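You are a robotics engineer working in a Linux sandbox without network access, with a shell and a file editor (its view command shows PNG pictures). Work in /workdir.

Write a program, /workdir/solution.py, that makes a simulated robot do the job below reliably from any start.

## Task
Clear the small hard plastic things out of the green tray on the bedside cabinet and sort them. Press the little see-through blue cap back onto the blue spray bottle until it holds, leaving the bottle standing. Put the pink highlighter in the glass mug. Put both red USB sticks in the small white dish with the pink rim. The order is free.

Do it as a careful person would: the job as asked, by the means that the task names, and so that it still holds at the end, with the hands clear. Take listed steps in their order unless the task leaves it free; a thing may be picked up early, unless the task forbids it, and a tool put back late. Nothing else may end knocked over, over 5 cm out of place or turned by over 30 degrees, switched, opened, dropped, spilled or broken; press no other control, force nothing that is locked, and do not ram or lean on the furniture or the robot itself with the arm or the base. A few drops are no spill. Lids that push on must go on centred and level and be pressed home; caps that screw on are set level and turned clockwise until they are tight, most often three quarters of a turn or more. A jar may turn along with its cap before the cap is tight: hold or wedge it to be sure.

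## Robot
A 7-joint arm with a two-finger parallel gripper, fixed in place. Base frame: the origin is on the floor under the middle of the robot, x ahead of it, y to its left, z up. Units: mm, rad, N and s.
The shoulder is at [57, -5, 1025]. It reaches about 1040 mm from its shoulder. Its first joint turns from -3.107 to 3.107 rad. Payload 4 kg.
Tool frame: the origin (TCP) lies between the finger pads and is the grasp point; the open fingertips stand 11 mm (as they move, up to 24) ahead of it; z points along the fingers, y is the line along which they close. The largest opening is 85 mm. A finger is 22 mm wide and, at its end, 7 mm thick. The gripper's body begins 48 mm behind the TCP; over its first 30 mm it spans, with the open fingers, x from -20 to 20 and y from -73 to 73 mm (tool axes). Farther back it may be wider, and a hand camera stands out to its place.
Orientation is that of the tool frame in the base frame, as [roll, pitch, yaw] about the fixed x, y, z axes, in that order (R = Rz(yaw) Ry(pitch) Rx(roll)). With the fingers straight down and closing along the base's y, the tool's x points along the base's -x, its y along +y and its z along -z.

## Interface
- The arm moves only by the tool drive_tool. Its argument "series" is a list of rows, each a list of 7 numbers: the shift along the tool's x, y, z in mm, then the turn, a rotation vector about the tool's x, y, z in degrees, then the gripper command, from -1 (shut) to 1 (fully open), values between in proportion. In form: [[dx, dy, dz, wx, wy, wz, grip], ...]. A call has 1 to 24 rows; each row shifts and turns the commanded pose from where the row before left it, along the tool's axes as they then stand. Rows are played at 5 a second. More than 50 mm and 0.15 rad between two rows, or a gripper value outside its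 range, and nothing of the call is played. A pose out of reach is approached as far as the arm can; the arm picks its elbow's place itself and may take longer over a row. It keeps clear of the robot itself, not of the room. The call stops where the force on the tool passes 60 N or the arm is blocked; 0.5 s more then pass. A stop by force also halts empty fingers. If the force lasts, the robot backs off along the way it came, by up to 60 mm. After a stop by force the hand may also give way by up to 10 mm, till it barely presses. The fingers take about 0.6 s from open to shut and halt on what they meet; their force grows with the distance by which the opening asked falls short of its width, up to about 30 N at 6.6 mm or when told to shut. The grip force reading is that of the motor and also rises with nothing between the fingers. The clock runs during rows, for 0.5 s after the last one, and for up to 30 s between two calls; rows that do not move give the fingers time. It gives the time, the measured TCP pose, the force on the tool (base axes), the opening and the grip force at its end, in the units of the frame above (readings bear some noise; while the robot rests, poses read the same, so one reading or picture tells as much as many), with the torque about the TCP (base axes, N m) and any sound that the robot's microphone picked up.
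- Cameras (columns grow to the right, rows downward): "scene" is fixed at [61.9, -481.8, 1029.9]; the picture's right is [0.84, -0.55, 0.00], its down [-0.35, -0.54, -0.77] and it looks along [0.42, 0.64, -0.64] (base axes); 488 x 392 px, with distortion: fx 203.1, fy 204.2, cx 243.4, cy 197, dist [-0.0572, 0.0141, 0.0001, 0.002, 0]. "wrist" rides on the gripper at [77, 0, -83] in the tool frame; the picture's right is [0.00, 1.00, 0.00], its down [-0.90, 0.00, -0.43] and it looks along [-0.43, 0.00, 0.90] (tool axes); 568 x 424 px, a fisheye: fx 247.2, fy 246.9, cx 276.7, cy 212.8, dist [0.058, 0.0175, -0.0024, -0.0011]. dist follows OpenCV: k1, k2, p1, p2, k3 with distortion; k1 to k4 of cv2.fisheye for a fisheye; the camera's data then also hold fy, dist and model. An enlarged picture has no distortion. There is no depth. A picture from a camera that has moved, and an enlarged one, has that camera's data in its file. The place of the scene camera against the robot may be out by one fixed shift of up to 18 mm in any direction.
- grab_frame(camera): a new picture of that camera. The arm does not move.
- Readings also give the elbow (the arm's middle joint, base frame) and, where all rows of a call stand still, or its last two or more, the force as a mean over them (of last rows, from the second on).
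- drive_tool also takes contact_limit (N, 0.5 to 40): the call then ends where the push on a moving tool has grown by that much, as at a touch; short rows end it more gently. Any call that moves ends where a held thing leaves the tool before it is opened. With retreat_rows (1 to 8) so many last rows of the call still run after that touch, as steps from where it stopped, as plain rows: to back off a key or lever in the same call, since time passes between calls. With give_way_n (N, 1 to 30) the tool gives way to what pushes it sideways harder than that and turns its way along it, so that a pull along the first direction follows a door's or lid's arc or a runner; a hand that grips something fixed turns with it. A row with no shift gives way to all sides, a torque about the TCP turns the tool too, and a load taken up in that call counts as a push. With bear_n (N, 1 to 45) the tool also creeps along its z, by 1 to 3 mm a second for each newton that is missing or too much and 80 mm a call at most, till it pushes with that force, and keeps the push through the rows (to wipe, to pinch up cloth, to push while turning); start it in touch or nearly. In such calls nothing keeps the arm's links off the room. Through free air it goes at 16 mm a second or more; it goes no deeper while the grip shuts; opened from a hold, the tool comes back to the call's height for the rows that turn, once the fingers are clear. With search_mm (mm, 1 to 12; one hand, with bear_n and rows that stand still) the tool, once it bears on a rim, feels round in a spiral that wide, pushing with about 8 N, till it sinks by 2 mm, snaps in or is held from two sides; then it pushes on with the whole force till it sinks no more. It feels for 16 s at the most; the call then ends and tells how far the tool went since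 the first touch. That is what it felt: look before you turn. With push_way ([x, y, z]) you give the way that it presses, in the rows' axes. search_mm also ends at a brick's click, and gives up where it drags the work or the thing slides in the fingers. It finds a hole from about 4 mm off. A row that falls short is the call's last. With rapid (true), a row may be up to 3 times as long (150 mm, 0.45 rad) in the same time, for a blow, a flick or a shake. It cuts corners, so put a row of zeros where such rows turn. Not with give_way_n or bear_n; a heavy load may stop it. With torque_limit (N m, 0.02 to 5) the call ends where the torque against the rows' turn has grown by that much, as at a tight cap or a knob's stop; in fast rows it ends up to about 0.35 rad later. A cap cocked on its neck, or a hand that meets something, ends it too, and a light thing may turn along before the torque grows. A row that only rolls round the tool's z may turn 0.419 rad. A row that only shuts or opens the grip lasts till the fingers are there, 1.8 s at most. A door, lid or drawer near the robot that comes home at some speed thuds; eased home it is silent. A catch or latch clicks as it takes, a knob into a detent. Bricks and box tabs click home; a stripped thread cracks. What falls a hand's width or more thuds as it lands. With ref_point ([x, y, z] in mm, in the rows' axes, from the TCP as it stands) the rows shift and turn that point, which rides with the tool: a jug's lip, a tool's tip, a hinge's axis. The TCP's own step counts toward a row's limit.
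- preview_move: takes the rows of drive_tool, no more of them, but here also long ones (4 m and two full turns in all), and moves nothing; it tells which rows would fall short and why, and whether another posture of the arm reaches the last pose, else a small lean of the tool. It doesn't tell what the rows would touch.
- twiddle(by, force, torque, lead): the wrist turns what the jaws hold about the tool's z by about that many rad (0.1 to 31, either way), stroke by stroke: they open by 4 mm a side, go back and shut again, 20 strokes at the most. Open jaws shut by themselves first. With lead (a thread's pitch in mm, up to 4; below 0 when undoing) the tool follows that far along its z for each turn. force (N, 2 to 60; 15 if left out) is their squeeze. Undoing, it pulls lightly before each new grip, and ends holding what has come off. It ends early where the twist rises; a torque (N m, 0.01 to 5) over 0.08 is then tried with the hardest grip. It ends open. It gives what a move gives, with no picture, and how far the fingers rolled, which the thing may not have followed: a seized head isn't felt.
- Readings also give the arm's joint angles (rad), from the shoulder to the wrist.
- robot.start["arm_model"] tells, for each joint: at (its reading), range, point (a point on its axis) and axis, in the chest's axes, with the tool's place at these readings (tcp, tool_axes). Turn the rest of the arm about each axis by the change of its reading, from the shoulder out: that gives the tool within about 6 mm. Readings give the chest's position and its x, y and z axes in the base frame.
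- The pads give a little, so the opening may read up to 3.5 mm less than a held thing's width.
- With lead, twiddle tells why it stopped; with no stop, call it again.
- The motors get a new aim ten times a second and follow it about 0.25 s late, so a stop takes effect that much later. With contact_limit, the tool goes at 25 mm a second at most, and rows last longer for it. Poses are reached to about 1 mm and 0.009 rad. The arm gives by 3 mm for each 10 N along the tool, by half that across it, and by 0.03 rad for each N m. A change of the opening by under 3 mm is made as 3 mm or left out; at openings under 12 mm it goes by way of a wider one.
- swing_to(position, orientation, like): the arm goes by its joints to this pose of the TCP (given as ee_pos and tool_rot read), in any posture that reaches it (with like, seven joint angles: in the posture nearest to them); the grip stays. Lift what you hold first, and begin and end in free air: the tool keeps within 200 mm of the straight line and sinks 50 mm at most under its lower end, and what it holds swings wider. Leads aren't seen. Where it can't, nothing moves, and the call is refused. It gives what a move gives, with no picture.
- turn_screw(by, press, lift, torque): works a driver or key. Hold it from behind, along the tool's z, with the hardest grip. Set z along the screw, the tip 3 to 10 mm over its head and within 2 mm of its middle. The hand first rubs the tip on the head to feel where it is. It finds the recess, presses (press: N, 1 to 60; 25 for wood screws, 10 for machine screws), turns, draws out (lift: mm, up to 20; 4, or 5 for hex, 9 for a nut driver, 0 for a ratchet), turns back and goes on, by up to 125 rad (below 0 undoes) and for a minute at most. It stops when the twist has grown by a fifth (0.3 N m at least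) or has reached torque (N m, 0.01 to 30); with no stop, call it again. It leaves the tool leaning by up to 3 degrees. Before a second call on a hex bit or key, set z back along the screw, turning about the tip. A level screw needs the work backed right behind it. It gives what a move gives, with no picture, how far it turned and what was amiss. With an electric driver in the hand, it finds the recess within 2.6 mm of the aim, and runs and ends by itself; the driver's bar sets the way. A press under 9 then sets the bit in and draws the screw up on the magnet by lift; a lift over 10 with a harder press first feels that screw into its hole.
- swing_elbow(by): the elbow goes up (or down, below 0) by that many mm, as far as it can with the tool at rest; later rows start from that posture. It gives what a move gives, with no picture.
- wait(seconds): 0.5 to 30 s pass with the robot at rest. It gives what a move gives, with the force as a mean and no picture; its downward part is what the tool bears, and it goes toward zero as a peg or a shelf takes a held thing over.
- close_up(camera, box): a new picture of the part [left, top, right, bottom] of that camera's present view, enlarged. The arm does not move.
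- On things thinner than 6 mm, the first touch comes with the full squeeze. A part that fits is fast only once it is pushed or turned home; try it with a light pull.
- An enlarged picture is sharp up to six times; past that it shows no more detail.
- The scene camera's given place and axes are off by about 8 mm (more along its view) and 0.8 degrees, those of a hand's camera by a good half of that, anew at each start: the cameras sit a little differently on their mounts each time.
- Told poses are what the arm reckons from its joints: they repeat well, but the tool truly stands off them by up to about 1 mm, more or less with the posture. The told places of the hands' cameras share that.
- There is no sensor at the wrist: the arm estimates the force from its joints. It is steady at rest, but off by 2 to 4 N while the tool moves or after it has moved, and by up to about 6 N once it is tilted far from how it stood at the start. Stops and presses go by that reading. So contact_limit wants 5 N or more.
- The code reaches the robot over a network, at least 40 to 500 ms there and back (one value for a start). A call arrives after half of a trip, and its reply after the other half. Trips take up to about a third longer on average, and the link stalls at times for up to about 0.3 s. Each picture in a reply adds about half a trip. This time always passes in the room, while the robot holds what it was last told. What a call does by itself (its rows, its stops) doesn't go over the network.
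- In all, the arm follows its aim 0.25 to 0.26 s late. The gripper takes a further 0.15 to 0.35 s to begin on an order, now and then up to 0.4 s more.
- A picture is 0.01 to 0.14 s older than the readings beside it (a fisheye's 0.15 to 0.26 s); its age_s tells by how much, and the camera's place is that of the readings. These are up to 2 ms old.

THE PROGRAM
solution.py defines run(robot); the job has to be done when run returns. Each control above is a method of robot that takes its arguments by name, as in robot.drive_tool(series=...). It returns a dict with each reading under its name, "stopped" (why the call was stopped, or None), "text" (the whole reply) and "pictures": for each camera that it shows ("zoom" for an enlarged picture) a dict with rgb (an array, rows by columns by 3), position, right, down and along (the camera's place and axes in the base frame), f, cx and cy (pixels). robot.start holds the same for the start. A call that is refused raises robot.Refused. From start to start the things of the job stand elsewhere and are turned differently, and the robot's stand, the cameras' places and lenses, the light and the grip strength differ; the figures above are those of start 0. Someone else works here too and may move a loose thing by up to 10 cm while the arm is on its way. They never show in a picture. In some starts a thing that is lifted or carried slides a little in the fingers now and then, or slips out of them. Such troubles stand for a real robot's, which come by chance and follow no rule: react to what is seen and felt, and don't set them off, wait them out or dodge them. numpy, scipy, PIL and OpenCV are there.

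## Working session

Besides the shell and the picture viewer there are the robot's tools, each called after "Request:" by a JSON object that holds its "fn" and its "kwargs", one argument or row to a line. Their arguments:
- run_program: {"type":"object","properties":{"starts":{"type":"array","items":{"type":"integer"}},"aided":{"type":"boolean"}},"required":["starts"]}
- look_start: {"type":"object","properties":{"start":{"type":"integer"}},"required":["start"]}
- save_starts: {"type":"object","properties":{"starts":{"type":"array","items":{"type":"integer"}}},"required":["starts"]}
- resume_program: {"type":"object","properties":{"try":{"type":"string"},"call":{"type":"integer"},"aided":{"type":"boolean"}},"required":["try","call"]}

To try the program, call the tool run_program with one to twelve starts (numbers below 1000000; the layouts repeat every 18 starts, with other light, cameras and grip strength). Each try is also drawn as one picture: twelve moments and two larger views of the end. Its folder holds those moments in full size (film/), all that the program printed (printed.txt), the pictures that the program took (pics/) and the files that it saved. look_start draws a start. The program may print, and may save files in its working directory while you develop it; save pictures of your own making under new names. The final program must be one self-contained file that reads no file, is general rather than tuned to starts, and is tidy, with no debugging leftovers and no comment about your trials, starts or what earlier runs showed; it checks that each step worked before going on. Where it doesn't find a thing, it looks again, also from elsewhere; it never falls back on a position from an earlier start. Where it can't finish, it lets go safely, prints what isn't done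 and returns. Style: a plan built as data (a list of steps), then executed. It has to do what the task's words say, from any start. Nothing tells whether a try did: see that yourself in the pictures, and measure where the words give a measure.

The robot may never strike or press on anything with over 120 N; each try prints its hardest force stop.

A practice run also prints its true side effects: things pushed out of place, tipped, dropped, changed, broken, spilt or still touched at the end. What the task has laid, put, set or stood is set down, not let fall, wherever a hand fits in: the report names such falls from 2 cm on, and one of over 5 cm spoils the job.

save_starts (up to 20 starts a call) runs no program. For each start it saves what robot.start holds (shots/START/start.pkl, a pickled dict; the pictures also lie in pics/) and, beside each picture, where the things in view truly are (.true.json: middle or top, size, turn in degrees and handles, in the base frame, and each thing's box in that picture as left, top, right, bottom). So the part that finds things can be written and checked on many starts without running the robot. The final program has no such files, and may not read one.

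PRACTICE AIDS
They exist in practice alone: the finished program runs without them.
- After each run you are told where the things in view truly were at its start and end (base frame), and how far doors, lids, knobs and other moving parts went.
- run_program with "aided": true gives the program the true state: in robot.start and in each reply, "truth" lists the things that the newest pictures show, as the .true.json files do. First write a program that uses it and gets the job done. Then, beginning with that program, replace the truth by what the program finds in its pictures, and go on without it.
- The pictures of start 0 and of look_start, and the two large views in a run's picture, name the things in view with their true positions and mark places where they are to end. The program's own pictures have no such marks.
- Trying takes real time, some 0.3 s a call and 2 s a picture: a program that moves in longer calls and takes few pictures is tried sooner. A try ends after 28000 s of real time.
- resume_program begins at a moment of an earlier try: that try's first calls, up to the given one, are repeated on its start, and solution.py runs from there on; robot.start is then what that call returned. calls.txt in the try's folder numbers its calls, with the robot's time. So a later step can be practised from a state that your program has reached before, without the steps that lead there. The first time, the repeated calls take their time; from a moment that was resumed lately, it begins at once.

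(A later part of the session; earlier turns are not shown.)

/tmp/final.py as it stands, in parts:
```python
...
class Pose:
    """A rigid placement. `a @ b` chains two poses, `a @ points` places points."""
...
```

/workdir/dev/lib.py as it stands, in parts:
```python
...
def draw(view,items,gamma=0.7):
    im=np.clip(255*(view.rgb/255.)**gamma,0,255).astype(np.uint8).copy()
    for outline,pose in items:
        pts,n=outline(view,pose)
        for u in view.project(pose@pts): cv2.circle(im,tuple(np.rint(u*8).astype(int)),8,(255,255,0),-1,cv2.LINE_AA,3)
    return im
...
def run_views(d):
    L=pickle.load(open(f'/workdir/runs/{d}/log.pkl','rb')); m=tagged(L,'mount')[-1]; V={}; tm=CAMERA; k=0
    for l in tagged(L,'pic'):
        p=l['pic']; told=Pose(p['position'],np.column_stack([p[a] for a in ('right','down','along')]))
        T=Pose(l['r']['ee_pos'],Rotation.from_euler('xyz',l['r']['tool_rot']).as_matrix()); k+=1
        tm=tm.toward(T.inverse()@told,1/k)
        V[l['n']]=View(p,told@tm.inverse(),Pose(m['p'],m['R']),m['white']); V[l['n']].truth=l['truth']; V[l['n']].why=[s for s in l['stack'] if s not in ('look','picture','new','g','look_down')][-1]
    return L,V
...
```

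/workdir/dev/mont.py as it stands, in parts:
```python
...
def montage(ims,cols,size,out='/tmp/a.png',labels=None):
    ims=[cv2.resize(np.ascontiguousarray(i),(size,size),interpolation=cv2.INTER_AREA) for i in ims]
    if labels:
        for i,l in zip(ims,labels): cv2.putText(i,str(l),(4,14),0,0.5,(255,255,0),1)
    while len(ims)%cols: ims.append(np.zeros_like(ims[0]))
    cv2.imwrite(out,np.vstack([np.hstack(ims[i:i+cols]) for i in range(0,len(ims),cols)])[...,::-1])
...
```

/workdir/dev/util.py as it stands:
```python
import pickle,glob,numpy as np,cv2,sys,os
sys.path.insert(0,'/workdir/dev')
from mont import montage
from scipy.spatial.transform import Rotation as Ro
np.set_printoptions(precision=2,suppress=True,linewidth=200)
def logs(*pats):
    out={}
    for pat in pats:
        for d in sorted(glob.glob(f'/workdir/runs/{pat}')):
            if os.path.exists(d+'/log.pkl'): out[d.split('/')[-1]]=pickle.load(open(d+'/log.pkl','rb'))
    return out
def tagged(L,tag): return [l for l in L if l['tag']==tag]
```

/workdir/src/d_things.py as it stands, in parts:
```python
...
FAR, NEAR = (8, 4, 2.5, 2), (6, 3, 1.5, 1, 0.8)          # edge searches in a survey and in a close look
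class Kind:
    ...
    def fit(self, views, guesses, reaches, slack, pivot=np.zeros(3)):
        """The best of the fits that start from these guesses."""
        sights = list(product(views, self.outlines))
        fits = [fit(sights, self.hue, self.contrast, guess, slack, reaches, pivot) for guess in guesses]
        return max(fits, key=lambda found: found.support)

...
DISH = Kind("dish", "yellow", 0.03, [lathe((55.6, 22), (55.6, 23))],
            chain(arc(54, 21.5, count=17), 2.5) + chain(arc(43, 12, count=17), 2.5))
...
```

```bash
cd /workdir && cat src/c_vision.py src/d_things.py
```

```text
# ---------------------------------------------------------------- pictures

HUES = {"red": (1, -1, 0), "blue": (-1, 0, 1), "yellow": (1, 0, -1), "violet": (0, -1, 1),
        "lilac": (1, -2, 1), "green": (-1, 2, -1)}


class View:
    """One enlarged wrist picture, white-balanced, with the poses of the tool and of the camera."""

    def __init__(self, picture, tool=Pose(), mount=CAMERA, white=(1, 1, 1)):
        self.tool, self.camera = tool, tool @ mount
        self.focal, self.centre = picture["f"], np.array([picture["cx"], picture["cy"]])
        self.rgb = picture["rgb"].astype(np.float32) / np.float32(white)
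        self.maps = {}

    def local(self, points):
        return (points - self.camera.p) @ self.camera.R

    def project(self, points):
        local = self.local(points)
        return local[..., :2] / np.maximum(local[..., 2:], 1) * self.focal + self.centre

    def covers(self, points, margin=0):
        """Which pixels the hull of these points covers."""
        mask = np.zeros(self.rgb.shape[:2], np.uint8)
        hull = cv2.convexHull(np.clip(self.project(points), -5000, 5000).astype(np.int32))
        cv2.fillConvexPoly(mask, hull, 1)
        return cv2.dilate(mask, np.ones((2 * margin + 1,) * 2, np.uint8)) > 0

    def ray(self, pixel):
        return unit(self.camera.R @ np.append((pixel - self.centre) / self.focal, 1))

    def shows(self, pixels, border=3):
        return np.all((pixels > border) & (pixels < np.array(self.rgb.shape[1::-1]) - 1 - border), axis=-1)

    def map(self, hue):
        """How strongly each pixel has a hue, whatever its brightness; "light" is the brightness."""
        if hue not in self.maps:
            rgb = cv2.GaussianBlur(self.rgb, (0, 0), 0.8)
            light = rgb.mean(axis=2)
            self.maps[hue] = light / 255 if hue == "light" else rgb @ np.float32(HUES[hue]) / (light + 6)
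        return self.maps[hue]

    def sample(self, hue, pixels, outside=np.nan):
        return map_coordinates(self.map(hue), [pixels[..., 1], pixels[..., 0]], order=1, cval=outside)

    def edges(self, hue, pixels, normals, reach):
        """Along each normal, the offset at which the hue falls most steeply, and by how much it falls."""
        steps = np.arange(-reach - 3, reach + 3.01, 0.5)
        lines = pixels[:, None] + normals[:, None] * steps[:, None]
        across = (normals[:, ::-1] * [1, -1])[:, None]
        profile = np.mean([self.sample(hue, lines + k * across) for k in (-2, -1, 0, 1, 2)], axis=0)
        fall = np.nan_to_num(-10 * gaussian_filter1d(profile, 1.6, axis=1, order=1))[:, 5:-5]
        best = np.clip(fall.argmax(axis=1), 1, fall.shape[1] - 2)
        before, peak, after = (fall[np.arange(len(best)), best + k] for k in (-1, 0, 1))
        offset = steps[5:-5][best] + 0.25 * (before - after) / np.minimum(before - 2 * peak + after, -1e-9)
        return np.clip(offset, -reach, reach), np.where((peak >= before) & (peak >= after), peak, 0)


def silhouette(*parts, count=70):
    """An outline function for a body made of convex parts, each given as points.

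    An outline function gives points on the body and, in the picture, their outward normals.
    """
    def outline(view, pose):
        shadows = [view.project(pose @ part).astype(np.float32) for part in parts]
        rims = [cv2.convexHull(shadow, returnPoints=False).ravel() for shadow in shadows]
        points, normals = [], []
        for part, shadow, rim in zip(parts, shadows, rims):
            sides = shadow[np.roll(rim, -1)] - shadow[rim]
            ends = np.cumsum(norm(sides))
            marks = (np.arange(count) + 0.5) / count * ends[-1]
            side = np.searchsorted(ends, marks)
            share = (ends[side] - marks) / norm(sides)[side]
            spots = part[rim[side]] * share[:, None] + part[np.roll(rim, -1)[side]] * (1 - share[:, None])
            others = [s[r] for s, r in zip(shadows, rims) if s is not shadow]
            free = [all(cv2.pointPolygonTest(other, tuple(pixel), True) < -2 for other in others)
                    for pixel in view.project(pose @ spots)]
            points.append(spots[free])
            normals.append(unit(sides[side][free][:, ::-1] * [1, -1]))
        return np.vstack(points), np.vstack(normals)
    return outline


def curves(*lines):
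    """An outline function for edges given as (points, direction in which the hue falls across them)."""
    points = np.vstack([line for line, _ in lines])
    tangents = np.vstack([unit(np.gradient(line, axis=0)) for line, _ in lines])
    falls = np.vstack([np.broadcast_to(fall, line.shape) for line, fall in lines])

    def outline(view, pose):
        pixels = view.project(pose @ points)
        normals = unit((view.project(pose @ (points + 0.1 * tangents)) - pixels)[:, ::-1] * [1, -1])
        side = np.sum(normals * (view.project(pose @ (points + 0.1 * falls)) - pixels), axis=1)
        return points, normals * np.sign(side)[:, None]
    return outline


Fit = namedtuple("Fit", "pose support")


def fit(sights, hue, contrast, guess, slack, reaches, pivot=np.zeros(3)):
    """Move a body from `guess` till its outlines lie on edges of the hue.

    sights: (view, outline function) pairs. slack: how far the guess may be off, along and about the
    body's own axes through the pivot. reaches: how far edges are searched for in each round. The
    support of the result is the share of the outline that has an edge under it.
    """
    def placed(change):
        return guess @ Pose(pivot + change[:3], turn(change[3:])) @ Pose(-pivot)

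    def misses(change):
        pose = placed(change)
        return np.concatenate([np.sum((view.project(pose @ points) - targets) * normals, axis=1) / scale
                               for view, points, targets, normals, scale in matches])

    change, stiffness = np.zeros(6), 0.5 / (np.square(slack) + 1e-8)
    for reach in reaches:
        pose, matches, total = placed(change), [], 1
        for view, outline in sights:
            points, normals = outline(view, pose)
            pixels = view.project(pose @ points)
            scale = view.focal / max(view.local(pose @ points)[:, 2].mean(), 40)
            offsets, falls = view.edges(hue, pixels, normals, max(reach * scale, 2))
            good = falls > contrast
            matches.append((view, points[good], (pixels + normals * offsets[:, None])[good], normals[good], scale))
            total += max(view.shows(pixels).sum(), len(points) / 2)
        for _ in range(6):
            miss = misses(change)
            slope = np.column_stack([(misses(change + 0.01 * axis) - miss) / 0.01 for axis in np.eye(6)])
            weighted = slope.T * (3 / reach) / (1 + (4 * miss / reach) ** 2)
            change -= np.linalg.solve(weighted @ slope + np.diag(stiffness), weighted @ miss + stiffness * change)
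    return Fit(placed(change), np.sum(abs(misses(change)) < reaches[-1] / 2) / total)


def measure_mount(opened, shut):
    """The camera's true pose on the hand, from the edges of the open and of the shut gripper."""
    sights = [(View(opened), curves(*OPEN_EDGES)), (View(shut), curves(*SHUT_EDGES))]
    shifts = np.array(list(product(range(-20, 21), repeat=3)))
    score = np.zeros(len(shifts))
    for view, outline in sights:
        light = np.log(view.map("light") + 0.04)
        slopes = np.dstack([gaussian_filter(light, 2.5, order=order) for order in ((0, 1), (1, 0))])
        points, normals = outline(view, Pose())
        for point, normal in zip(points[::2], normals[::2]):
            column, row = np.clip(np.rint(view.project(point + shifts)).astype(int), 0, len(light) - 1).T
            score -= np.clip(slopes[row, column] @ normal, -0.05, 0.05)
    hand = fit(sights, "light", 0.01, Pose(shifts[score.argmax()]), (9, 9, 9, 2, 2, 2), (1.5, 1, 0.6, 0.4, 0.3))
    return Fit(hand.pose.inverse() @ CAMERA, hand.support)


def measure_white(shut, mount):
    """The colour cast of the camera and the light, from the neutral grey sides of the shut pads."""
    view = View(shut, mount=mount)
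    spots = np.array(list(product([11], (-4, -3, -2, 2, 3, 4), range(-10, 17))))
    column, row = np.rint(view.project(spots)).astype(int).T
    grey = view.rgb[row, column].mean(axis=0)
    return grey / grey.mean()


# ---------------------------------------------------------------- the things

FAR, NEAR = (8, 4, 2.5, 2), (6, 3, 1.5, 1, 0.8)          # edge searches in a survey and in a close look


class Kind:
    """What a thing looks like (its hue and convex parts) and what room it takes (rods with a radius)."""

    def __init__(self, name, hue, contrast, parts, rods):
        self.name, self.hue, self.contrast = name, hue, contrast
        self.points, self.outlines, self.rods = np.vstack(parts), [silhouette(*parts)], np.array(rods, float)
        self.middle = (self.points.min(axis=0) + self.points.max(axis=0)) / 2
        self.radius = norm(self.points - self.middle).max()

    def fit(self, views, guesses, reaches, slack, pivot=np.zeros(3)):
        """The best of the fits that start from these guesses."""
        sights = list(product(views, self.outlines))
        fits = [fit(sights, self.hue, self.contrast, guess, slack, reaches, pivot) for guess in guesses]
        return max(fits, key=lambda found: found.support)

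    def fit_roughly(self, views, guess, slack):
        """A lenient fit of the silhouette alone, for pictures from afar."""
        return fit(list(product(views, self.outlines[:1])), self.hue, self.contrast, guess, slack, FAR + (5,))

    def support(self, views, pose):
        """How well the outline at this very pose is borne out by the worst of these views."""
        return min(self.fit([view], [pose], (1.5,), (0,) * 6).support for view in views)

    def balls(self):
        """The room it takes, as balls (x, y, z, radius)."""
        return np.vstack([np.linspace(rod[[0, 1, 2, 6]], rod[3:], 7) for rod in self.rods])


def chain(points, radius):
    return [(*start, *end, radius) for start, end in zip(points, points[1:])]


def rounded(length, width, corner, height):
    """A closed loop round a level rectangle with round corners."""
    loop = [arc(corner, height, 90 * k, 90 * k + 90, 4) + (x * (length / 2 - corner), y * (width / 2 - corner), 0)
            for k, (x, y) in enumerate(((1, 1), (-1, 1), (-1, -1), (1, -1)))]
    return np.vstack(loop + [loop[0][:1]])


def cap_arcs(view, pose):
    """Outline function: the part of the cap's rim that shows through it, and the edge of its top."""
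    eye = pose.inverse() @ view.camera.p
    near = heading(eye)
    inner = near + 180 * (eye[2] > 0)
    lines = [(arc(11.85, 0, inner - 65, inner + 65, 30), -arc(1, 0, inner - 65, inner + 65, 30))]
    if eye[2] > 50:
        lines.append((arc(9.55, 26.6, near - 75, near + 75, 20), -arc(1, 0, near - 75, near + 75, 20)))
    return curves(*lines)(view, pose)


# Lying things have their length along x and their origin in the middle (of the red part, for a stick,
# whose plug is toward +x). Round things have their axis along z and their origin at the foot.
COLLAR_TOP, SEAT, STEP_TOP, BUTTON_TOP = 163, 163.4, 167, 185
MUG_FLOOR, MUG_RIM, DISH_FLOOR, TRAY_FLOOR = 8, 88, 8, 4
STANDING = (6, 6, 1, 0, 0, 0)

PEN = Kind("highlighter", "red", 0.1,
           [lathe((8, -53.8), (8.6, 14), (8.6, 52), (7.7, 58), (5.8, 60.5)) @ turn(90 * Y).T],
           [(-53, 0, 0, 53, 0, 0, 8.7)])
STICK = Kind("USB stick", "red", 0.15,
             [np.vstack([rounded(44.1 - 2 * cut, 17.9 - 2 * cut, 3.7 - cut, side * height)
                         for cut, height in ((0, 1.8), (0.7, 3.6), (2.5, 4.3)) for side in (1, -1)])],
             [(-18, y, 0, 32, y, 0, 4.5) for y in (-4.5, 4.5)])
CAP = Kind("cap", "blue", 0.04, [lathe((11.7, 0), (11.1, 23.8), (9.85, 26.35))],
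           [(0, 0, 7, 0, 0, 19, 12.5)])
CAP.outlines.append(cap_arcs)
BOTTLE = Kind("spray bottle", "blue", 0.15,
              [lathe((20.2, 0), (20.2, 127), (11.3, 144.5)), lathe((13, 144.5), (13, 162.5), (12.45, COLLAR_TOP)),
               lathe((8.3, COLLAR_TOP), (8.3, STEP_TOP)),
               lathe((7.3, 172.1), (7.3, 183.8), (6.95, 184.65), (6.1, BUTTON_TOP))],
              [(0, 0, 15, 0, 0, 120, 21), (0, 0, 140, 0, 0, 178, 14)])
MUG = Kind("mug", "yellow", 0.015, [lathe((31.5, 0), (35.5, 4), (38.7, MUG_RIM))],
           [rod for height in (12, 36, 60, 85) for rod in chain(arc(37, height, count=13), 3)])
DISH = Kind("dish", "yellow", 0.03, [lathe((55.6, 22), (55.6, 23))],
            chain(arc(54, 21.5, count=17), 2.5) + chain(arc(43, 12, count=17), 2.5))
TRAY = Kind("tray", "green", 0.05, [np.vstack([rounded(201, 141, 16, 25), rounded(198, 138, 14, 1)])],
            chain(rounded(196, 136, 14, 22.5), 2.5) + chain(rounded(192, 132, 14, 12), 3))

Thing = namedtuple("Thing", "kind pose")


def reddish(view):
    return (view.map("red") > 0.25) & (view.map("violet") > -0.2) & (view.map("light") > 0.06)


def pink(view):
    return reddish(view) & (view.map("violet") > 0.1 * view.map("red"))


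def red(view):
    return reddish(view) & ~pink(view) & (view.map("red") > 0.45)


def blue(view):
    return (view.map("blue") > 0.22) & (view.map("light") > 0.08)


def tidy(mask, drop, bridge=1):
    """The mask without specks up to `drop` wide and with gaps up to `bridge` wide closed."""
    mask = cv2.morphologyEx(mask.astype(np.uint8), cv2.MORPH_OPEN, np.ones((drop, drop), np.uint8))
    return cv2.morphologyEx(mask, cv2.MORPH_CLOSE, np.ones((bridge, bridge), np.uint8))


def triangulate(views, masks):
    """The point in space on which the masks are centred, or None."""
    if min(mask.sum() for mask in masks) < 25:
        return None
    rays = [view.ray(np.argwhere(mask).mean(axis=0)[::-1]) for view, mask in zip(views, masks)]
    across = [np.eye(3) - np.outer(ray, ray) for ray in rays]
    point = np.linalg.lstsq(sum(across), sum(a @ view.camera.p for a, view in zip(across, views)), rcond=None)[0]
    return point if max(norm(a @ (point - view.camera.p)) for a, view in zip(across, views)) < 12 else None


def together_then_singly(views):
    """All views, then each by itself, for a thing that may be hidden in one of them."""
    return [views] + [[view] for view in views if len(views) > 1]


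Patch = namedtuple("Patch", "pose length width area")


class Grid:
    """Evenly spaced spots on a level plane, onto which pictures are laid."""

    def __init__(self, pose, length, width, spacing):
        x, y = np.meshgrid(np.arange(-length / 2, length / 2, spacing), np.arange(-width / 2, width / 2, spacing))
        self.spots, self.spacing = pose @ np.dstack([x, y, 0 * x]), spacing

    def lay(self, view, mask):
        pixels = view.project(self.spots)
        return map_coordinates(mask.astype(np.float32), [pixels[..., 1], pixels[..., 0]], order=1) > 0.5

    def patches(self, mask, smallest):
        """The rectangles round the mask's connected patches, the largest first."""
        count, labels, stats, _ = cv2.connectedComponentsWithStats(mask)
        found = []
        for label in range(1, count):
            area = stats[label, cv2.CC_STAT_AREA] * self.spacing ** 2
            if area > smallest:
                spots = self.spots[labels == label]
                middle, (length, width), angle = cv2.minAreaRect(spots[:, :2].astype(np.float32))
                pose = Pose((*middle, spots[0, 2]), turn((angle + 90 * (width > length)) * Z))
                found.append(Patch(pose, max(length, width), min(length, width), area))
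        return sorted(found, key=lambda patch: -patch.area)


def find_round(kind, views, spots):
    """Try the outline of an upright round thing on all spots, and measure it on the best one."""
    heights, radii = kind.points[:, 2], norm(kind.points[:, :2])
    widest = radii > 0.85 * radii.max()
    low, high = heights[widest].min(), heights[widest].max()
    foot, rim = radii[heights == low].max(), radii[heights == high].max()
    sides = [np.linspace((0, side * foot, low), (0, side * rim, high), 8) for side in (1, -1) if high - low > 20]
    edge = np.vstack([arc(foot, low, -80, 80, 9), arc(rim, high, 100, 260, 9)] + sides)
    score = np.zeros(len(spots))
    for view in views:
        ahead = unit(flat(view.camera.p - spots))[:, None]
        outward = edge[:, :1] * ahead + edge[:, 1:2] * np.cross(Z, ahead)
        inside, outside = (view.sample(kind.hue, view.project(spots[:, None] + edge * Z + outward + gap * unit(outward)))
                           for gap in (-5, 5))
        score += np.clip(np.nan_to_num(inside - outside) / (3 * kind.contrast), -1, 1).mean(axis=1) / len(views)
    found = kind.fit_roughly(views, Pose(spots[score.argmax()]), STANDING)
    return Thing(kind, found.pose) if score.max() > 0.4 and found.support > 0.5 else None


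def with_plug_ahead(pose, views):
    """A stick's pose, turned so that its x axis points to the end beyond which the plug shows."""
    def stands_out(candidate):
        def tone(y):
            spots = candidate @ np.array(list(product((26, 29, 32), (y - 3, y, y + 3), [0])))
            return np.array([np.nanmean(view.sample(hue, view.project(spots), 0))
                             for view in views for hue in ("light", "lilac", "yellow")])
        return min(norm(tone(0) - tone(13)), norm(tone(0) - tone(-13)))
    return max((pose, pose @ Pose(axes=turn(180 * Z))), key=stands_out)


def cap_height(bottle, views):
    """How high up the bottle at this pose the rim of a cap is, going by the cap's top; None if there is no cap."""
    far = heading(bottle.p - views[0].camera.p)
    span = far - 70, far + 70, 30
    edge = curves((arc(10.6, 25.3, *span), arc(1, 0, *span)))
    found = fit(list(product(views, [edge])), CAP.hue, CAP.contrast, bottle + STEP_TOP * Z, (0, 0, 6, 0, 0, 0), FAR[1:])
    return found.pose.p[2] - bottle.p[2] if found.support > 0.5 else None


def measure_loose(thing, views):
    """Fit a loose thing as it lies as a rule, unless it fits clearly better leaning or fallen over."""
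    kind, pose = thing
    if kind is PEN:
        usual = [turn(flip * Z) for flip in (0, 180)]
        odd = [lie @ turn(slope * Y) for lie in usual for slope in (-10, 10)]
    elif kind is STICK:
        usual = [np.eye(3)]
        odd = [turn(slope * Y) @ turn(roll * X) for roll in (0, 90) for slope in (0, -20, 20)]
    else:
        usual = [np.eye(3)]
        odd = [turn(180 * X)] + [turn(yaw * Z) @ turn(90 * Y) for yaw in range(0, 360, 30)]
    frame = Pose(pose @ kind.middle, turn(heading(pose.R[:, 0]) * Z))
    usual, odd = ([frame @ Pose(-lie @ kind.middle, lie) for lie in lies] for lies in (usual, odd))
    plain = kind.fit(views, usual, NEAR, (6, 6, 5, 0, 0, 8), kind.middle)
    other = kind.fit(views, odd, NEAR, (6, 6, 6, 8 * (kind is CAP), 8, 8), kind.middle)
    return other if other.support > plain.support + 0.07 else plain


def measure(thing, views):
    """The thing as close views show it, or None if it isn't there in all of them."""
    kind, pose = thing
    if kind in (PEN, STICK, CAP):
        found = measure_loose(thing, views)
    else:
        spiral = [pose + 3 * k ** 0.5 * level(137.5 * k) for k in range(20)]
        found = kind.fit(views, spiral, NEAR[1:] if kind is BOTTLE else FAR, STANDING)
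    if kind.support(views, found.pose) < (0.5 if kind is BOTTLE else 0.3):
        return None
    return Thing(kind, with_plug_ahead(found.pose, views) if kind is STICK else found.pose)


def still_there(thing, view):
    """Whether this view shows the thing where it was measured."""
    kind, pose = thing
    guesses = [pose @ Pose(shift * X) for shift in ((0, -8, 8, -20, 20, -32, 32) if kind is PEN else (0,))]
    found = kind.fit([view], guesses, NEAR[1:4], (5, 3, 0.5, 0, 0, 0))
    return found.support > 0.3 and norm(found.pose.p - pose.p) < 6
```

```bash
cd /workdir && cat src/e_scene.py dev/lib.py dev/hook.py dev/drop.py dev/build.sh dev/mkdrop.sh; ls runs
```

```text
# ---------------------------------------------------------------- the scene

class Scene:
    """The cabinet's top and what was last seen on it. The top's y axis points to the wall."""

    def __init__(self, top, length, width):
        self.top, self.length, self.width = top, length, width
        self.things = []
        self.pen_in_mug, self.sticks_in_dish, self.cap_on_bottle = False, 0, False

    @classmethod
    def around(cls, spot, views):
        """Find the lilac top on which this spot lies. The wall is behind its farther long side."""
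        grid = Grid(Pose(spot), 1200, 1200, 3)
        seen = np.zeros(grid.spots.shape[:2], bool)
        for view in views:
            light = view.map("light")
            lilac = (view.map("lilac") > 0.07) & (view.map("blue") < 0.22) & (view.map("red") < 0.15)
            if lilac.any():
                seen |= grid.lay(view, lilac & (light > 0.6 * np.percentile(light[lilac], 80)))
        patches = grid.patches(tidy(seen, 3, 5), 30000)
        if not patches:
            return None
        top, length, width, _ = patches[0]
        return cls(top if top.R[:, 1] @ top.p > 0 else top @ Pose(axes=turn(180 * Z)), length, width)

    @property
    def front(self):
        """The heading that leads away from the wall."""
        return heading(-self.top.R[:, 1])

    def grid(self, height, margin, spacing):
        return Grid(self.top + height * Z, self.length + 2 * margin, self.width + 2 * margin, spacing)

    def all(self, kind):
        return [thing for thing in self.things if thing.kind is kind]

    def free(self, kind):
        """The things of this kind, but for those that have been put away in the dish."""
        return [thing for thing in self.all(kind) if kind is not STICK or not self.in_dish(thing.pose.p)]

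    def in_dish(self, point):
        return any(norm(flat(point - dish.pose.p)) < 45 for dish in self.all(DISH))

    def replace(self, old, new=None):
        self.things = [thing for thing in self.things if thing is not old] + [new] * (new is not None)

    def find_standing(self, kind, views):
        spots = self.grid(0, 0, 4).spots.reshape(-1, 3)
        for other in self.things:
            if kind is MUG and other.kind in (DISH, BOTTLE):
                spots = spots[norm(flat(spots - other.pose.p)) > 50]
        return next(filter(None, (find_round(kind, some, spots) for some in together_then_singly(views))), None)

    def find_tray(self, views):
        grid = self.grid(12, -5, 2)
        green = np.all([grid.lay(view, view.map("green") > 0.06) for view in views], axis=0)
        for patch in grid.patches(tidy(green, 3, 9), 9000)[:2]:
            found = TRAY.fit(views, [patch.pose + -12 * Z], (14,) + FAR, (6, 6, 0, 0, 0, 4))
            if found.support > 0.4:
                return Thing(TRAY, found.pose)
        return None

    def read(self, views):
        """Take stock of everything from pictures of the whole top."""
        tray, self.things = next(iter(self.all(TRAY)), None), []
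        for kind in (BOTTLE, DISH, MUG):
            self.replace(None, self.find_standing(kind, views))
        if self.things and not tray:
            self.top.p[2] = np.median([thing.pose.p[2] for thing in self.things])
        self.things = [Thing(kind, Pose(flat(pose.p) + self.top.p[2] * Z)) for kind, pose in self.things]
        self.replace(None, self.find_tray(views) or tray)
        self.pen_in_mug = any(self.holds_pen(mug, views) for mug in self.all(MUG))
        self.sticks_in_dish = 0
        for view in views:
            sticks = self.patches(view, red(view), 3, 5, 180)
            pens = [] if self.pen_in_mug else self.patches(view, pink(view), 5, 11, 700)[:1]
            caps = [] if self.cap_on_bottle else self.patches(view, blue(view), 7, 5, 220)
            for kind, patches in ((STICK, sticks), (PEN, pens), (CAP, caps)):
                for patch in patches:
                    self.note(kind, patch, views)
            areas = [patch.area for patch in sticks if self.in_dish(patch.pose.p)]
            self.sticks_in_dish = max(self.sticks_in_dish, sum(1 + (area > 1100) for area in areas))

    def patches(self, view, mask, drop, bridge, smallest):
        """Where a picture's mask, less the bottle, falls on the top or in the dish."""
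        for bottle in self.all(BOTTLE):
            mask = mask & ~view.covers(bottle.pose @ lathe((24, 0), (24, 130), (15, 197)), 2)
        grid, reach = self.grid(12, 25, 1), (self.length / 2, self.width / 2)
        return [patch for patch in grid.patches(tidy(grid.lay(view, mask), drop, bridge), smallest)
                if np.all(abs(self.top.inverse() @ patch.pose.p)[:2] < reach) or self.in_dish(patch.pose.p)]

    def note(self, kind, patch, views):
        """Add a loose thing where a patch of its colour was seen, if its outline is there too."""
        known = [norm(flat(thing.pose @ kind.middle - patch.pose.p)) < 14 for thing in self.all(kind)]
        if any(known) or patch.length > 5 * kind.radius:
            return
        floor = DISH_FLOOR if self.in_dish(patch.pose.p) else TRAY_FLOOR
        guess = patch.pose + (floor - 12 - kind.points[:, 2].min()) * Z
        for some in together_then_singly(views):
            found = kind.fit_roughly(some, guess, (6, 6, 0, 0, 0, 8))
            if found.support > 0.6:
                self.replace(None, Thing(kind, found.pose))
                return

    @staticmethod
    def holds_pen(mug, views):
        room = mug.pose @ lathe((36, 0), (40, MUG_RIM), (65, 135))
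        middle = triangulate(views, [tidy(pink(view), 2) & view.covers(room) for view in views])
        return middle is not None and norm(flat(middle - mug.pose.p)) < 45 and 35 < middle[2] - mug.pose.p[2] < 115

    def clearance(self, balls, poses, ignoring=None):
        """The least gap between these balls, at any of these tool poses, and what is known to be there:
        the wall, the bed beside the cabinet's far end, the top (which fingertips may near), the things."""
        centres = np.vstack([pose @ balls[:, :3] for pose in poses])
        radii = np.tile(balls[:, 3], len(poses))
        x, y, z = (self.top.inverse() @ centres).T
        far_end = np.sign(self.top.R[:, 0] @ self.top.p)
        gaps = [self.width / 2 + 18 - y, self.length / 2 + 35 - far_end * x, np.where(radii >= 13, z - 5, np.inf)]
        for thing in self.things:
            if thing is not ignoring:
                rods = thing.kind.rods
                if thing.kind is MUG and self.pen_in_mug:
                    rods = np.vstack([rods, chain(arc(42, 112, count=13), 12)])
                start, along = thing.pose @ rods[:, :3], (rods[:, 3:6] - rods[:, :3]) @ thing.pose.R.T
                offsets = centres[:, None] - start
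                share = np.clip(np.sum(offsets * along, axis=2) / np.sum(along ** 2, axis=1), 0, 1)
                gaps.append(np.min(norm(offsets - share[..., None] * along) - rods[:, 6], axis=1))
        return np.min(np.array(gaps) - radii)


import sys,glob
sys.path.insert(0,'/workdir/dev')
from util import *
exec(''.join(open(f).read() for f in sorted(glob.glob('/workdir/src/*.py'))))
def calib_log(L):
    if tagged(L,'fing85'): o,c=tagged(L,'fing85')[0]['pic'],tagged(L,'fing0')[0]['pic']
    else: o,c=[l['pic'] for l in tagged(L,'fing')]
    m=measure_mount(o,c); return m,measure_white(c,m.pose)
def draw(view,items,gamma=0.7):
    im=np.clip(255*(view.rgb/255.)**gamma,0,255).astype(np.uint8).copy()
    for outline,pose in items:
        pts,n=outline(view,pose)
        for u in view.project(pose@pts): cv2.circle(im,tuple(np.rint(u*8).astype(int)),8,(255,255,0),-1,cv2.LINE_AA,3)
    return im
def load_all(*pats):
    out={}
    for k,L in logs(*pats).items():
        f=f'/tmp/cal_{k}.pkl'
        if not os.path.exists(f):
            m,w=calib_log(L); pickle.dump((m.pose.p,m.pose.R,m.support,w),open(f,'wb'))
        p,R,s,w=pickle.load(open(f,'rb'))
        for l in L: l['view']=View(l['pic'],Pose(p,R),w); l['T']={t['name']:t for t in l['truth'] or []}
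        out[k]=L
    return out
def run_views(d):
    L=pickle.load(open(f'/workdir/runs/{d}/log.pkl','rb')); m=tagged(L,'mount')[-1]; V={}; tm=CAMERA; k=0
    for l in tagged(L,'pic'):
        p=l['pic']; told=Pose(p['position'],np.column_stack([p[a] for a in ('right','down','along')]))
        T=Pose(l['r']['ee_pos'],Rotation.from_euler('xyz',l['r']['tool_rot']).as_matrix()); k+=1
        tm=tm.toward(T.inverse()@told,1/k)
        V[l['n']]=View(p,told@tm.inverse(),Pose(m['p'],m['R']),m['white']); V[l['n']].truth=l['truth']; V[l['n']].why=[s for s in l['stack'] if s not in ('look','picture','new','g','look_down')][-1]
    return L,V
def run_scene(V):
    vs=[v for v in V.values() if v.why=='find_cabinet'][-4:]
    spot=triangulate(vs[:2],[tidy(reddish(v),2) for v in vs[:2]])
    return Scene.around(spot-11*Z,vs[2:])


# ======== development recorder (not part of the final program)
import pickle as _pk, traceback as _tb
np.set_printoptions(precision=1, suppress=True, linewidth=200)
_LOG = []; _ST = {'truth': {}, 'robot': None}
_NM = {'highlighter': 'highlighter', 'USB stick': 'usb stick', 'cap': 'spray cap', 'spray bottle': 'blue spray bottle', 'mug': 'glass mug', 'dish': 'trinket dish', 'tray': 'small tray'}
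def _terr(kind, pose):
    ts = [t for t in _ST['truth'] or [] if t['name'] == _NM[kind.name]]
    if not ts: return None
    c = pose @ {'highlighter': (0, 0, 0), 'USB stick': (7, 0, 0), 'cap': (0, 0, 13), 'spray bottle': (0, 0, 83.5), 'mug': (0, 0, 44), 'dish': (0, 0, 12), 'tray': (0, 0, 12.5)}[kind.name]
    return min((c + k * pose.R[:, 0] - np.array(t['centre']) + (19.5 * level(t['yaw']) if kind is MUG else 0) for t in ts for k in ((0, -14) if kind is STICK else (0,))), key=norm)
def _note(*a):
    line = ' '.join(str(x) for x in a); _LOG.append(dict(tag='note', text=line)); _F.write(f"[{_ST.get('n',0)}] {line}\n"); _F.flush()
class _Rec:
    def __init__(s, r): s.r = r; s.start = r.start; s.Refused = r.Refused; s.last = r.start
    def __getattr__(s, name):
        f = getattr(s.r, name)
        def g(**kw):
            out = f(**kw); _ST['n'] = _ST.get('n', 0) + 1
            if name == 'close_up':
                _ST['truth'] = out.get('truth')
                _LOG.append(dict(tag='pic', n=_ST['n'], pic=out['pictures']['zoom'], truth=out.get('truth'), r={k: v for k, v in s.last.items() if k != 'pictures'}, stack=[fr.name for fr in _tb.extract_stack()][-7:-1]))
            else:
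                s.last = out; _LOG.append(dict(tag='move', n=_ST['n'], name=name, kw=kw, r={k: v for k, v in out.items() if k != 'pictures'}))
                heard = [l for l in out['text'].split('\n') if l.startswith('heard')]
                if out['stopped'] or heard or 'bear_n' in kw: _note('   ', name, {k: v for k, v in kw.items() if k in ('contact_limit', 'bear_n')}, str(out['stopped'])[:45], heard, np.array(out['ee_pos']), np.array(out['wrist_force']), out['gripper_width'])
            return out
        return g
def _wrap(cls, name, after):
    old = getattr(cls, name)
    def new(self, *a, **k):
        try: out = old(self, *a, **k)
        except Setback as e:
            _note('SETBACK in', name, e); raise
        after(self, a, out); return out
    setattr(cls, name, new)
_wrap(Arm, 'calibrate', lambda s, a, o: (_note('mount', o, (CAMERA.inverse() @ s.mount).p), _LOG.append(dict(tag='mount', p=s.mount.p, R=s.mount.R, white=s.white))))
_wrap(Scene, 'read', lambda s, a, o: _note('read top %.1f' % s.top.p[2], s.pen_in_mug, s.sticks_in_dish, *[f"{t.kind.name[:4]}{_terr(t.kind, t.pose) if _ST['truth'] else t.pose.p}" for t in s.things]))
_wrap(Worker, 'inspect', lambda s, a, o: _note('inspect', a[0].kind.name, o[0] and (o[0].pose.p, _terr(*o[0]), 'yaw %.1f' % heading(o[0].pose.R[:, 0]), o[0].pose.R[2].round(2).tolist(), ['%.2f' % o[0].kind.support([v], o[0].pose) for v in o[1]])))
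_wrap(Worker, 'check_hold', lambda s, a, o: _note('hold', s.arm.held.kind.name, s.arm.held.pose.p, 'slant %.1f' % slant(-s.arm.held.pose.R[:, 2] if s.arm.held.kind is CAP else s.arm.held.pose.R[:, 0]), _terr(s.arm.held.kind, s.arm.pose @ s.arm.held.pose), s.arm.width))
_wrap(Worker, 'choose', lambda s, a, o: _note('choose', a[0].name, o[1].pose.p, 'yaw %.0f tilt %.0f' % (heading(o[1].pose.R[:, 1]) + 90, np.degrees(np.arcsin(o[1].pose.R[2, 0]))), 'open %.0f' % o[1].opening, 'gap %.1f' % s.scene.clearance(s.balls(o[1].opening), [o[1].pose], o[0])))
_wrap(Worker, 'look_for_cap_on_bottle', lambda s, a, o: _note('cap on bottle', s.scene.cap_on_bottle, [t.pose.p for t in s.scene.all(CAP)]))
_wrap(Arm, 'move', lambda s, a, o: None)
_wrap(Arm, 'press', lambda s, a, o: _note('press', o.p, s.heard_snap, [(l['r']['ee_pos'], l['r']['wrist_force'][2]) for l in _LOG if l['tag'] == 'move'][-9:]))
_st = still_there
def still_there(thing, view):
    out = _st(thing, view); k, pose = thing
    _LOG.append(dict(tag='confirm', n=_ST['n'], kind=k.name, p=pose.p, R=pose.R))
    f = k.fit([view], [pose], NEAR[1:4], (5, 3, 0.5, 0, 0, 0))
    _note('confirm', k.name, out, '%.2f' % f.support, f.pose.p - pose.p, 'off:', ['%.2f' % k.fit([view], [pose + 30 * level(b)], NEAR[1:4], (5, 3, 0.5, 0, 0, 0)).support for b in range(0, 360, 60)])
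    return out
_at = attempt
def attempt(action, worker, *a):
    def act(*b):
        try: return action(*b)
        except Exception as e:
            _note('SETBACK', action.__name__, e); raise
    return _at(act, worker, *a)
_run = run
def run(robot):
    global _F
    _F = open('notes.txt', 'w')
    try: _run(_Rec(robot))
    finally: _pk.dump(_LOG, open('log.pkl', 'wb'))

# ======== development: let go of things on the way, to practise recovery
_DROPS = {}
_play = Arm.play
def _dropping(self, steps, **options):
    rng = _DROPS.setdefault('rng', np.random.default_rng(int(abs(self.lens['f']) * 1000 + self.lens['cx'] * 77) + SEED))
    kind = self.held and self.held.kind
    if kind and not options and len(steps) > 5 and _DROPS.get(kind, 0) < BUDGET.get(kind.name, 0) and rng.random() < 0.6:
        _DROPS[kind] = _DROPS.get(kind, 0) + 1
        k = int(rng.integers(2, max(3, len(steps) * SHARE)))
        held, self.held = self.held, None
        _play(self, steps[:k]); _note('DROP', kind.name, self.pose.p)
        self.opening = 45; self.rest(); self.opening = 0; self.rest(); self.held = held
        return _play(self, [np.zeros(6)] * 2)
    return _play(self, steps, **options)
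Arm.play = _dropping
#!/bin/bash
cd /workdir; cat src/*.py > /tmp/final.py; python3 -c "exec(open('/tmp/final.py').read())" || exit 1
if [ "$1" = final ]; then cp /tmp/final.py solution.py; else cat /tmp/final.py dev/hook.py > solution.py; fi; wc -l solution.py
cd /workdir; dev/build.sh; echo "$1" >> solution.py; cat dev/drop.py >> solution.py
002_start7
003_start7
004_start7
005_start7
006_start7
007_start7
008_start0
008_start4
008_start7
009_start0
009_start8
010_start1
010_start10
010_start11
010_start12
010_start17
010_start2
010_start3
010_start4
010_start5
010_start6
010_start7
010_start9
011_start10
011_start12
011_start17
011_start2
011_start4
011_start5
011_start7
011_start8
012_start0
013_start3
013_start6
013_start7
013_start9
014_start1
014_start10
014_start11
014_start12
014_start17
014_start6
015_start1
016_start1
017_start1
018_start1
019_start1
020_start13
020_start14
020_start15
020_start16
020_start19
020_start24
021_start20
021_start21
021_start22
021_start23
```

```bash
cd /workdir && cat > /tmp/t1.py <<'E'
import sys; sys.path.insert(0,'/workdir/dev')
from lib import *
ims=[];labs=[]
for d in ('021_start20','021_start21'):
    L,V=run_views(d)
    for l in tagged(L,'confirm'):
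        if l['kind']=='dish':
            v=V[l['n']]; pose=Pose(l['p'],l['R'])
            f=DISH.fit([v],[pose],NEAR[1:4],(5,3,.5,0,0,0))
            ims.append(draw(v,[(DISH.outlines[0],pose)])); labs.append(f"{d[-2:]} {l['n']} {f.support:.2f}")
print(labs)
montage(ims,4,380,labels=labs)
E
python3 /tmp/t1.py
```

```text
['20 345 0.28', '20 364 0.24', '20 382 0.28', '20 418 0.30', '21 140 0.13', '21 155 0.13', '21 172 0.49']
```

View /tmp/a.png

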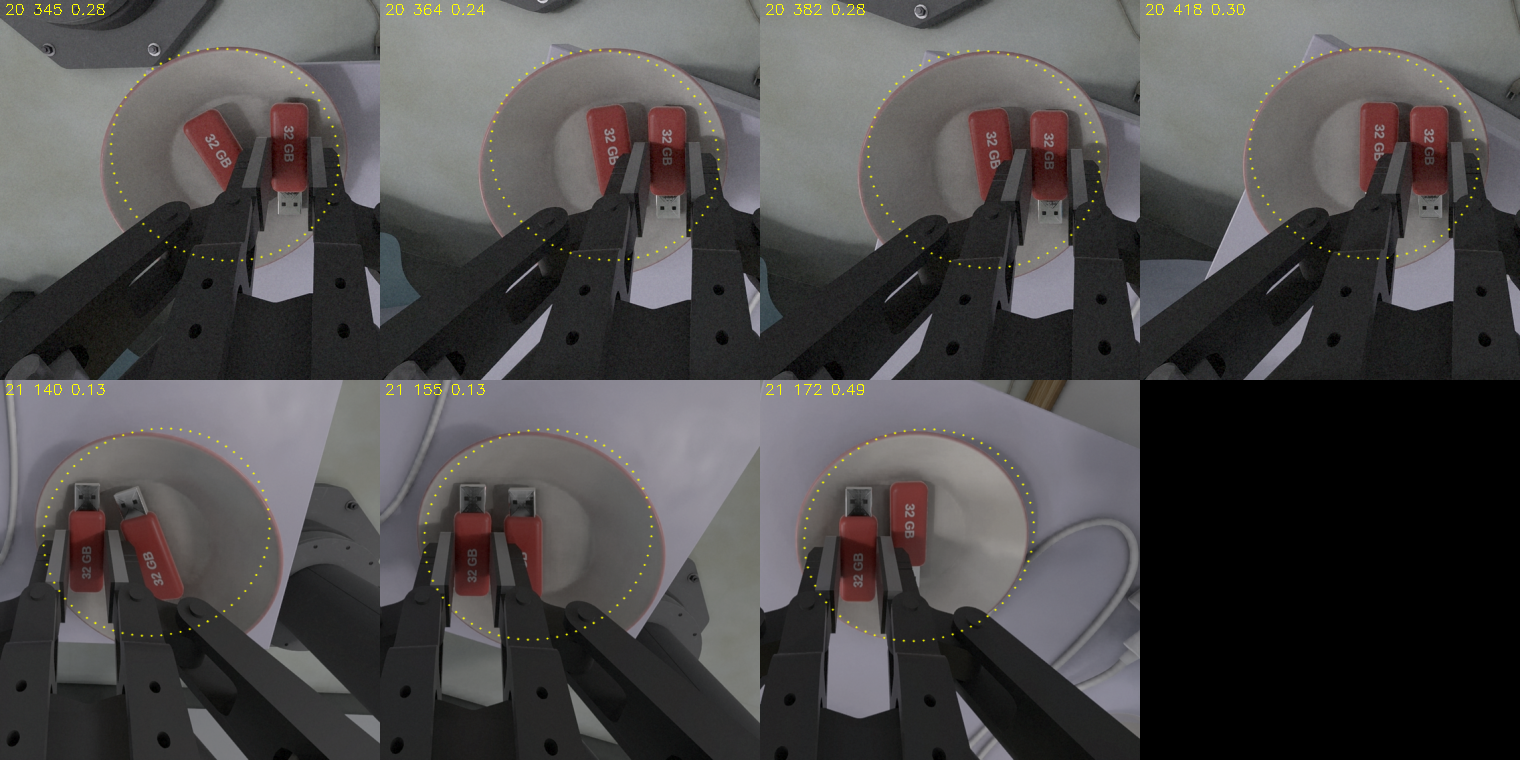

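```bash
cd /workdir && awk -F'[][]' '$2>=185 && $2<=240' runs/021_start21/notes.txt | cut -c1-230 | head -40; echo; awk -F'[][]' '$2>=118 && $2<=150' runs/021_start20/notes.txt | cut -c1-230 | head -30
cat > /tmp/t2.py <<'E'
import sys; sys.path.insert(0,'/workdir/dev')
from lib import *
ims=[];labs=[]
for d,lo,hi in (('021_start21',195,215),('021_start20',120,140)):
    L,V=run_views(d)
    for n,v in V.items():
        if lo<=n<=hi: ims.append(draw(v,[])); labs.append(f"{d[-2:]} {n} {v.why}")
print(labs)
montage(ims,4,380,labels=labs)
E
python3 /tmp/t2.py
```

```text
[186] inspect cap (array([ 752.6, -115.8,  475.7]), array([-0.4,  1.2, -0.3]), 'yaw 151.5', [-0.0, 0.0, 1.0], ['0.94', '0.85'])
[186] choose cap [ 747.1 -118.9  507.5] yaw 210 tilt -15 open 44 gap 6.1
[188] confirm cap True 0.85 [-0.1  0.1 -0.1] off: ['0.09', '0.03', '0.04', '0.02', '0.01', '0.03']
[191] DROP cap [ 746.8 -119.3  546. ]
[194] SETBACK in move the cap slipped out of the fingers
[194] SETBACK pick the cap slipped out of the fingers
[201] read top 472.3 True 2 spra[-0.3  0.9  0.8] dish[ 0.4 -0.4  0.3] mug[-0.1  0.8  0.3] trayNone USB [-0.5 -3.2  0.6] capNone
[201] choose cap [ 752.2 -135.7  508.1] yaw 135 tilt -15 open 44 gap 9.1
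[208] inspect cap (array([ 756.8, -124.1,  487.4]), array([-0.2,  1.9, -0.5]), 'yaw -11.7', [-1.0, 0.04, 0.01], ['0.83', '0.92'])
[208] SETBACK in choose there is no room for the hand at the cap
[208] SETBACK pick there is no room for the hand at the cap
[217] read top 472.3 True 2 spra[0.  1.4 0.8] dish[ 0.4 -0.4  0.3] mug[-0.2  0.6  0.3] trayNone capNone USB [ 1.2  5.3 -3.4]
[217] choose cap [ 753.4 -136.7  508.1] yaw 135 tilt -15 open 44 gap 7.3
[224] inspect cap (array([ 756.9, -124.5,  486.4]), array([-0. ,  1.5, -1.4]), 'yaw 0.6', [-0.99, 0.16, 0.01], ['0.81', '0.90'])
[224] SETBACK in choose there is no room for the hand at the cap
[224] SETBACK pick there is no room for the hand at the cap
[233] read top 472.3 True 2 spra[-0.   0.6  0.8] dish[ 0.6 -0.5  0.3] mug[-0.1  0.6  0.3] trayNone USB [-1.3 -4.5  0.6] capNone
[233] choose cap [ 752.3 -136.1  508.1] yaw 135 tilt -15 open 44 gap 7.9
[240] inspect cap (array([ 757.1, -124.8,  486. ]), array([ 0.2,  1.2, -1.8]), 'yaw -3.8', [-1.0, 0.08, 0.01], ['0.83', '0.89'])
[240] SETBACK in choose there is no room for the hand at the cap
[240] SETBACK pick there is no room for the hand at the cap

[125] read top 473.7 False 1 spra[0.4 0.5 2.2] dish[ 1.2 -0.4  1.7] mug[1.  1.1 1.7] tray[0.6 2.  2.2] USB [ 1.1 -0.2  2. ] USB [0.9 1.6 2. ] high[ 3.9 -4.5 -8.7] cap[0.3 1.1 1.7]
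[125] choose USB stick [680.9 -72.5 510.6] yaw -45 tilt 0 open 0 gap 2.5
[131] inspect USB stick (array([679.3, -72.7, 479.1]), array([-0.8,  1.4, -0.9]), 'yaw -45.3', [0.0, -0.0, 1.0], ['0.93', '0.96'])
[131] SETBACK in choose there is no room for the hand at the USB stick
[131] SETBACK pick there is no room for the hand at the USB stick
[138] read top 473.7 False 1 spra[0.5 0.1 2.2] dish[ 1.5 -0.4  1.7] mug[0.9 0.8 1.7] trayNone USB [ 1.5 -0.3  2. ] USB [1.1 1.5 2. ] high[ 3.9 -4.3 -8.7] capNone
[138] choose USB stick [681.1 -72.6 510.6] yaw 136 tilt 0 open 0 gap 2.4
[145] inspect USB stick (array([680.7, -74.2, 479.5]), array([ 0.7, -0.1, -0.2]), 'yaw -45.0', [0.04, 0.0, 1.0], ['0.97', '0.93'])
[145] SETBACK in choose there is no room for the hand at the USB stick
[145] SETBACK pick there is no room for the hand at the USB stick
['21 199 survey', '21 201 survey', '21 206 inspect', '21 208 inspect', '21 215 survey', '20 123 survey', '20 125 survey', '20 129 inspect', '20 131 inspect', '20 136 survey', '20 138 survey']
```

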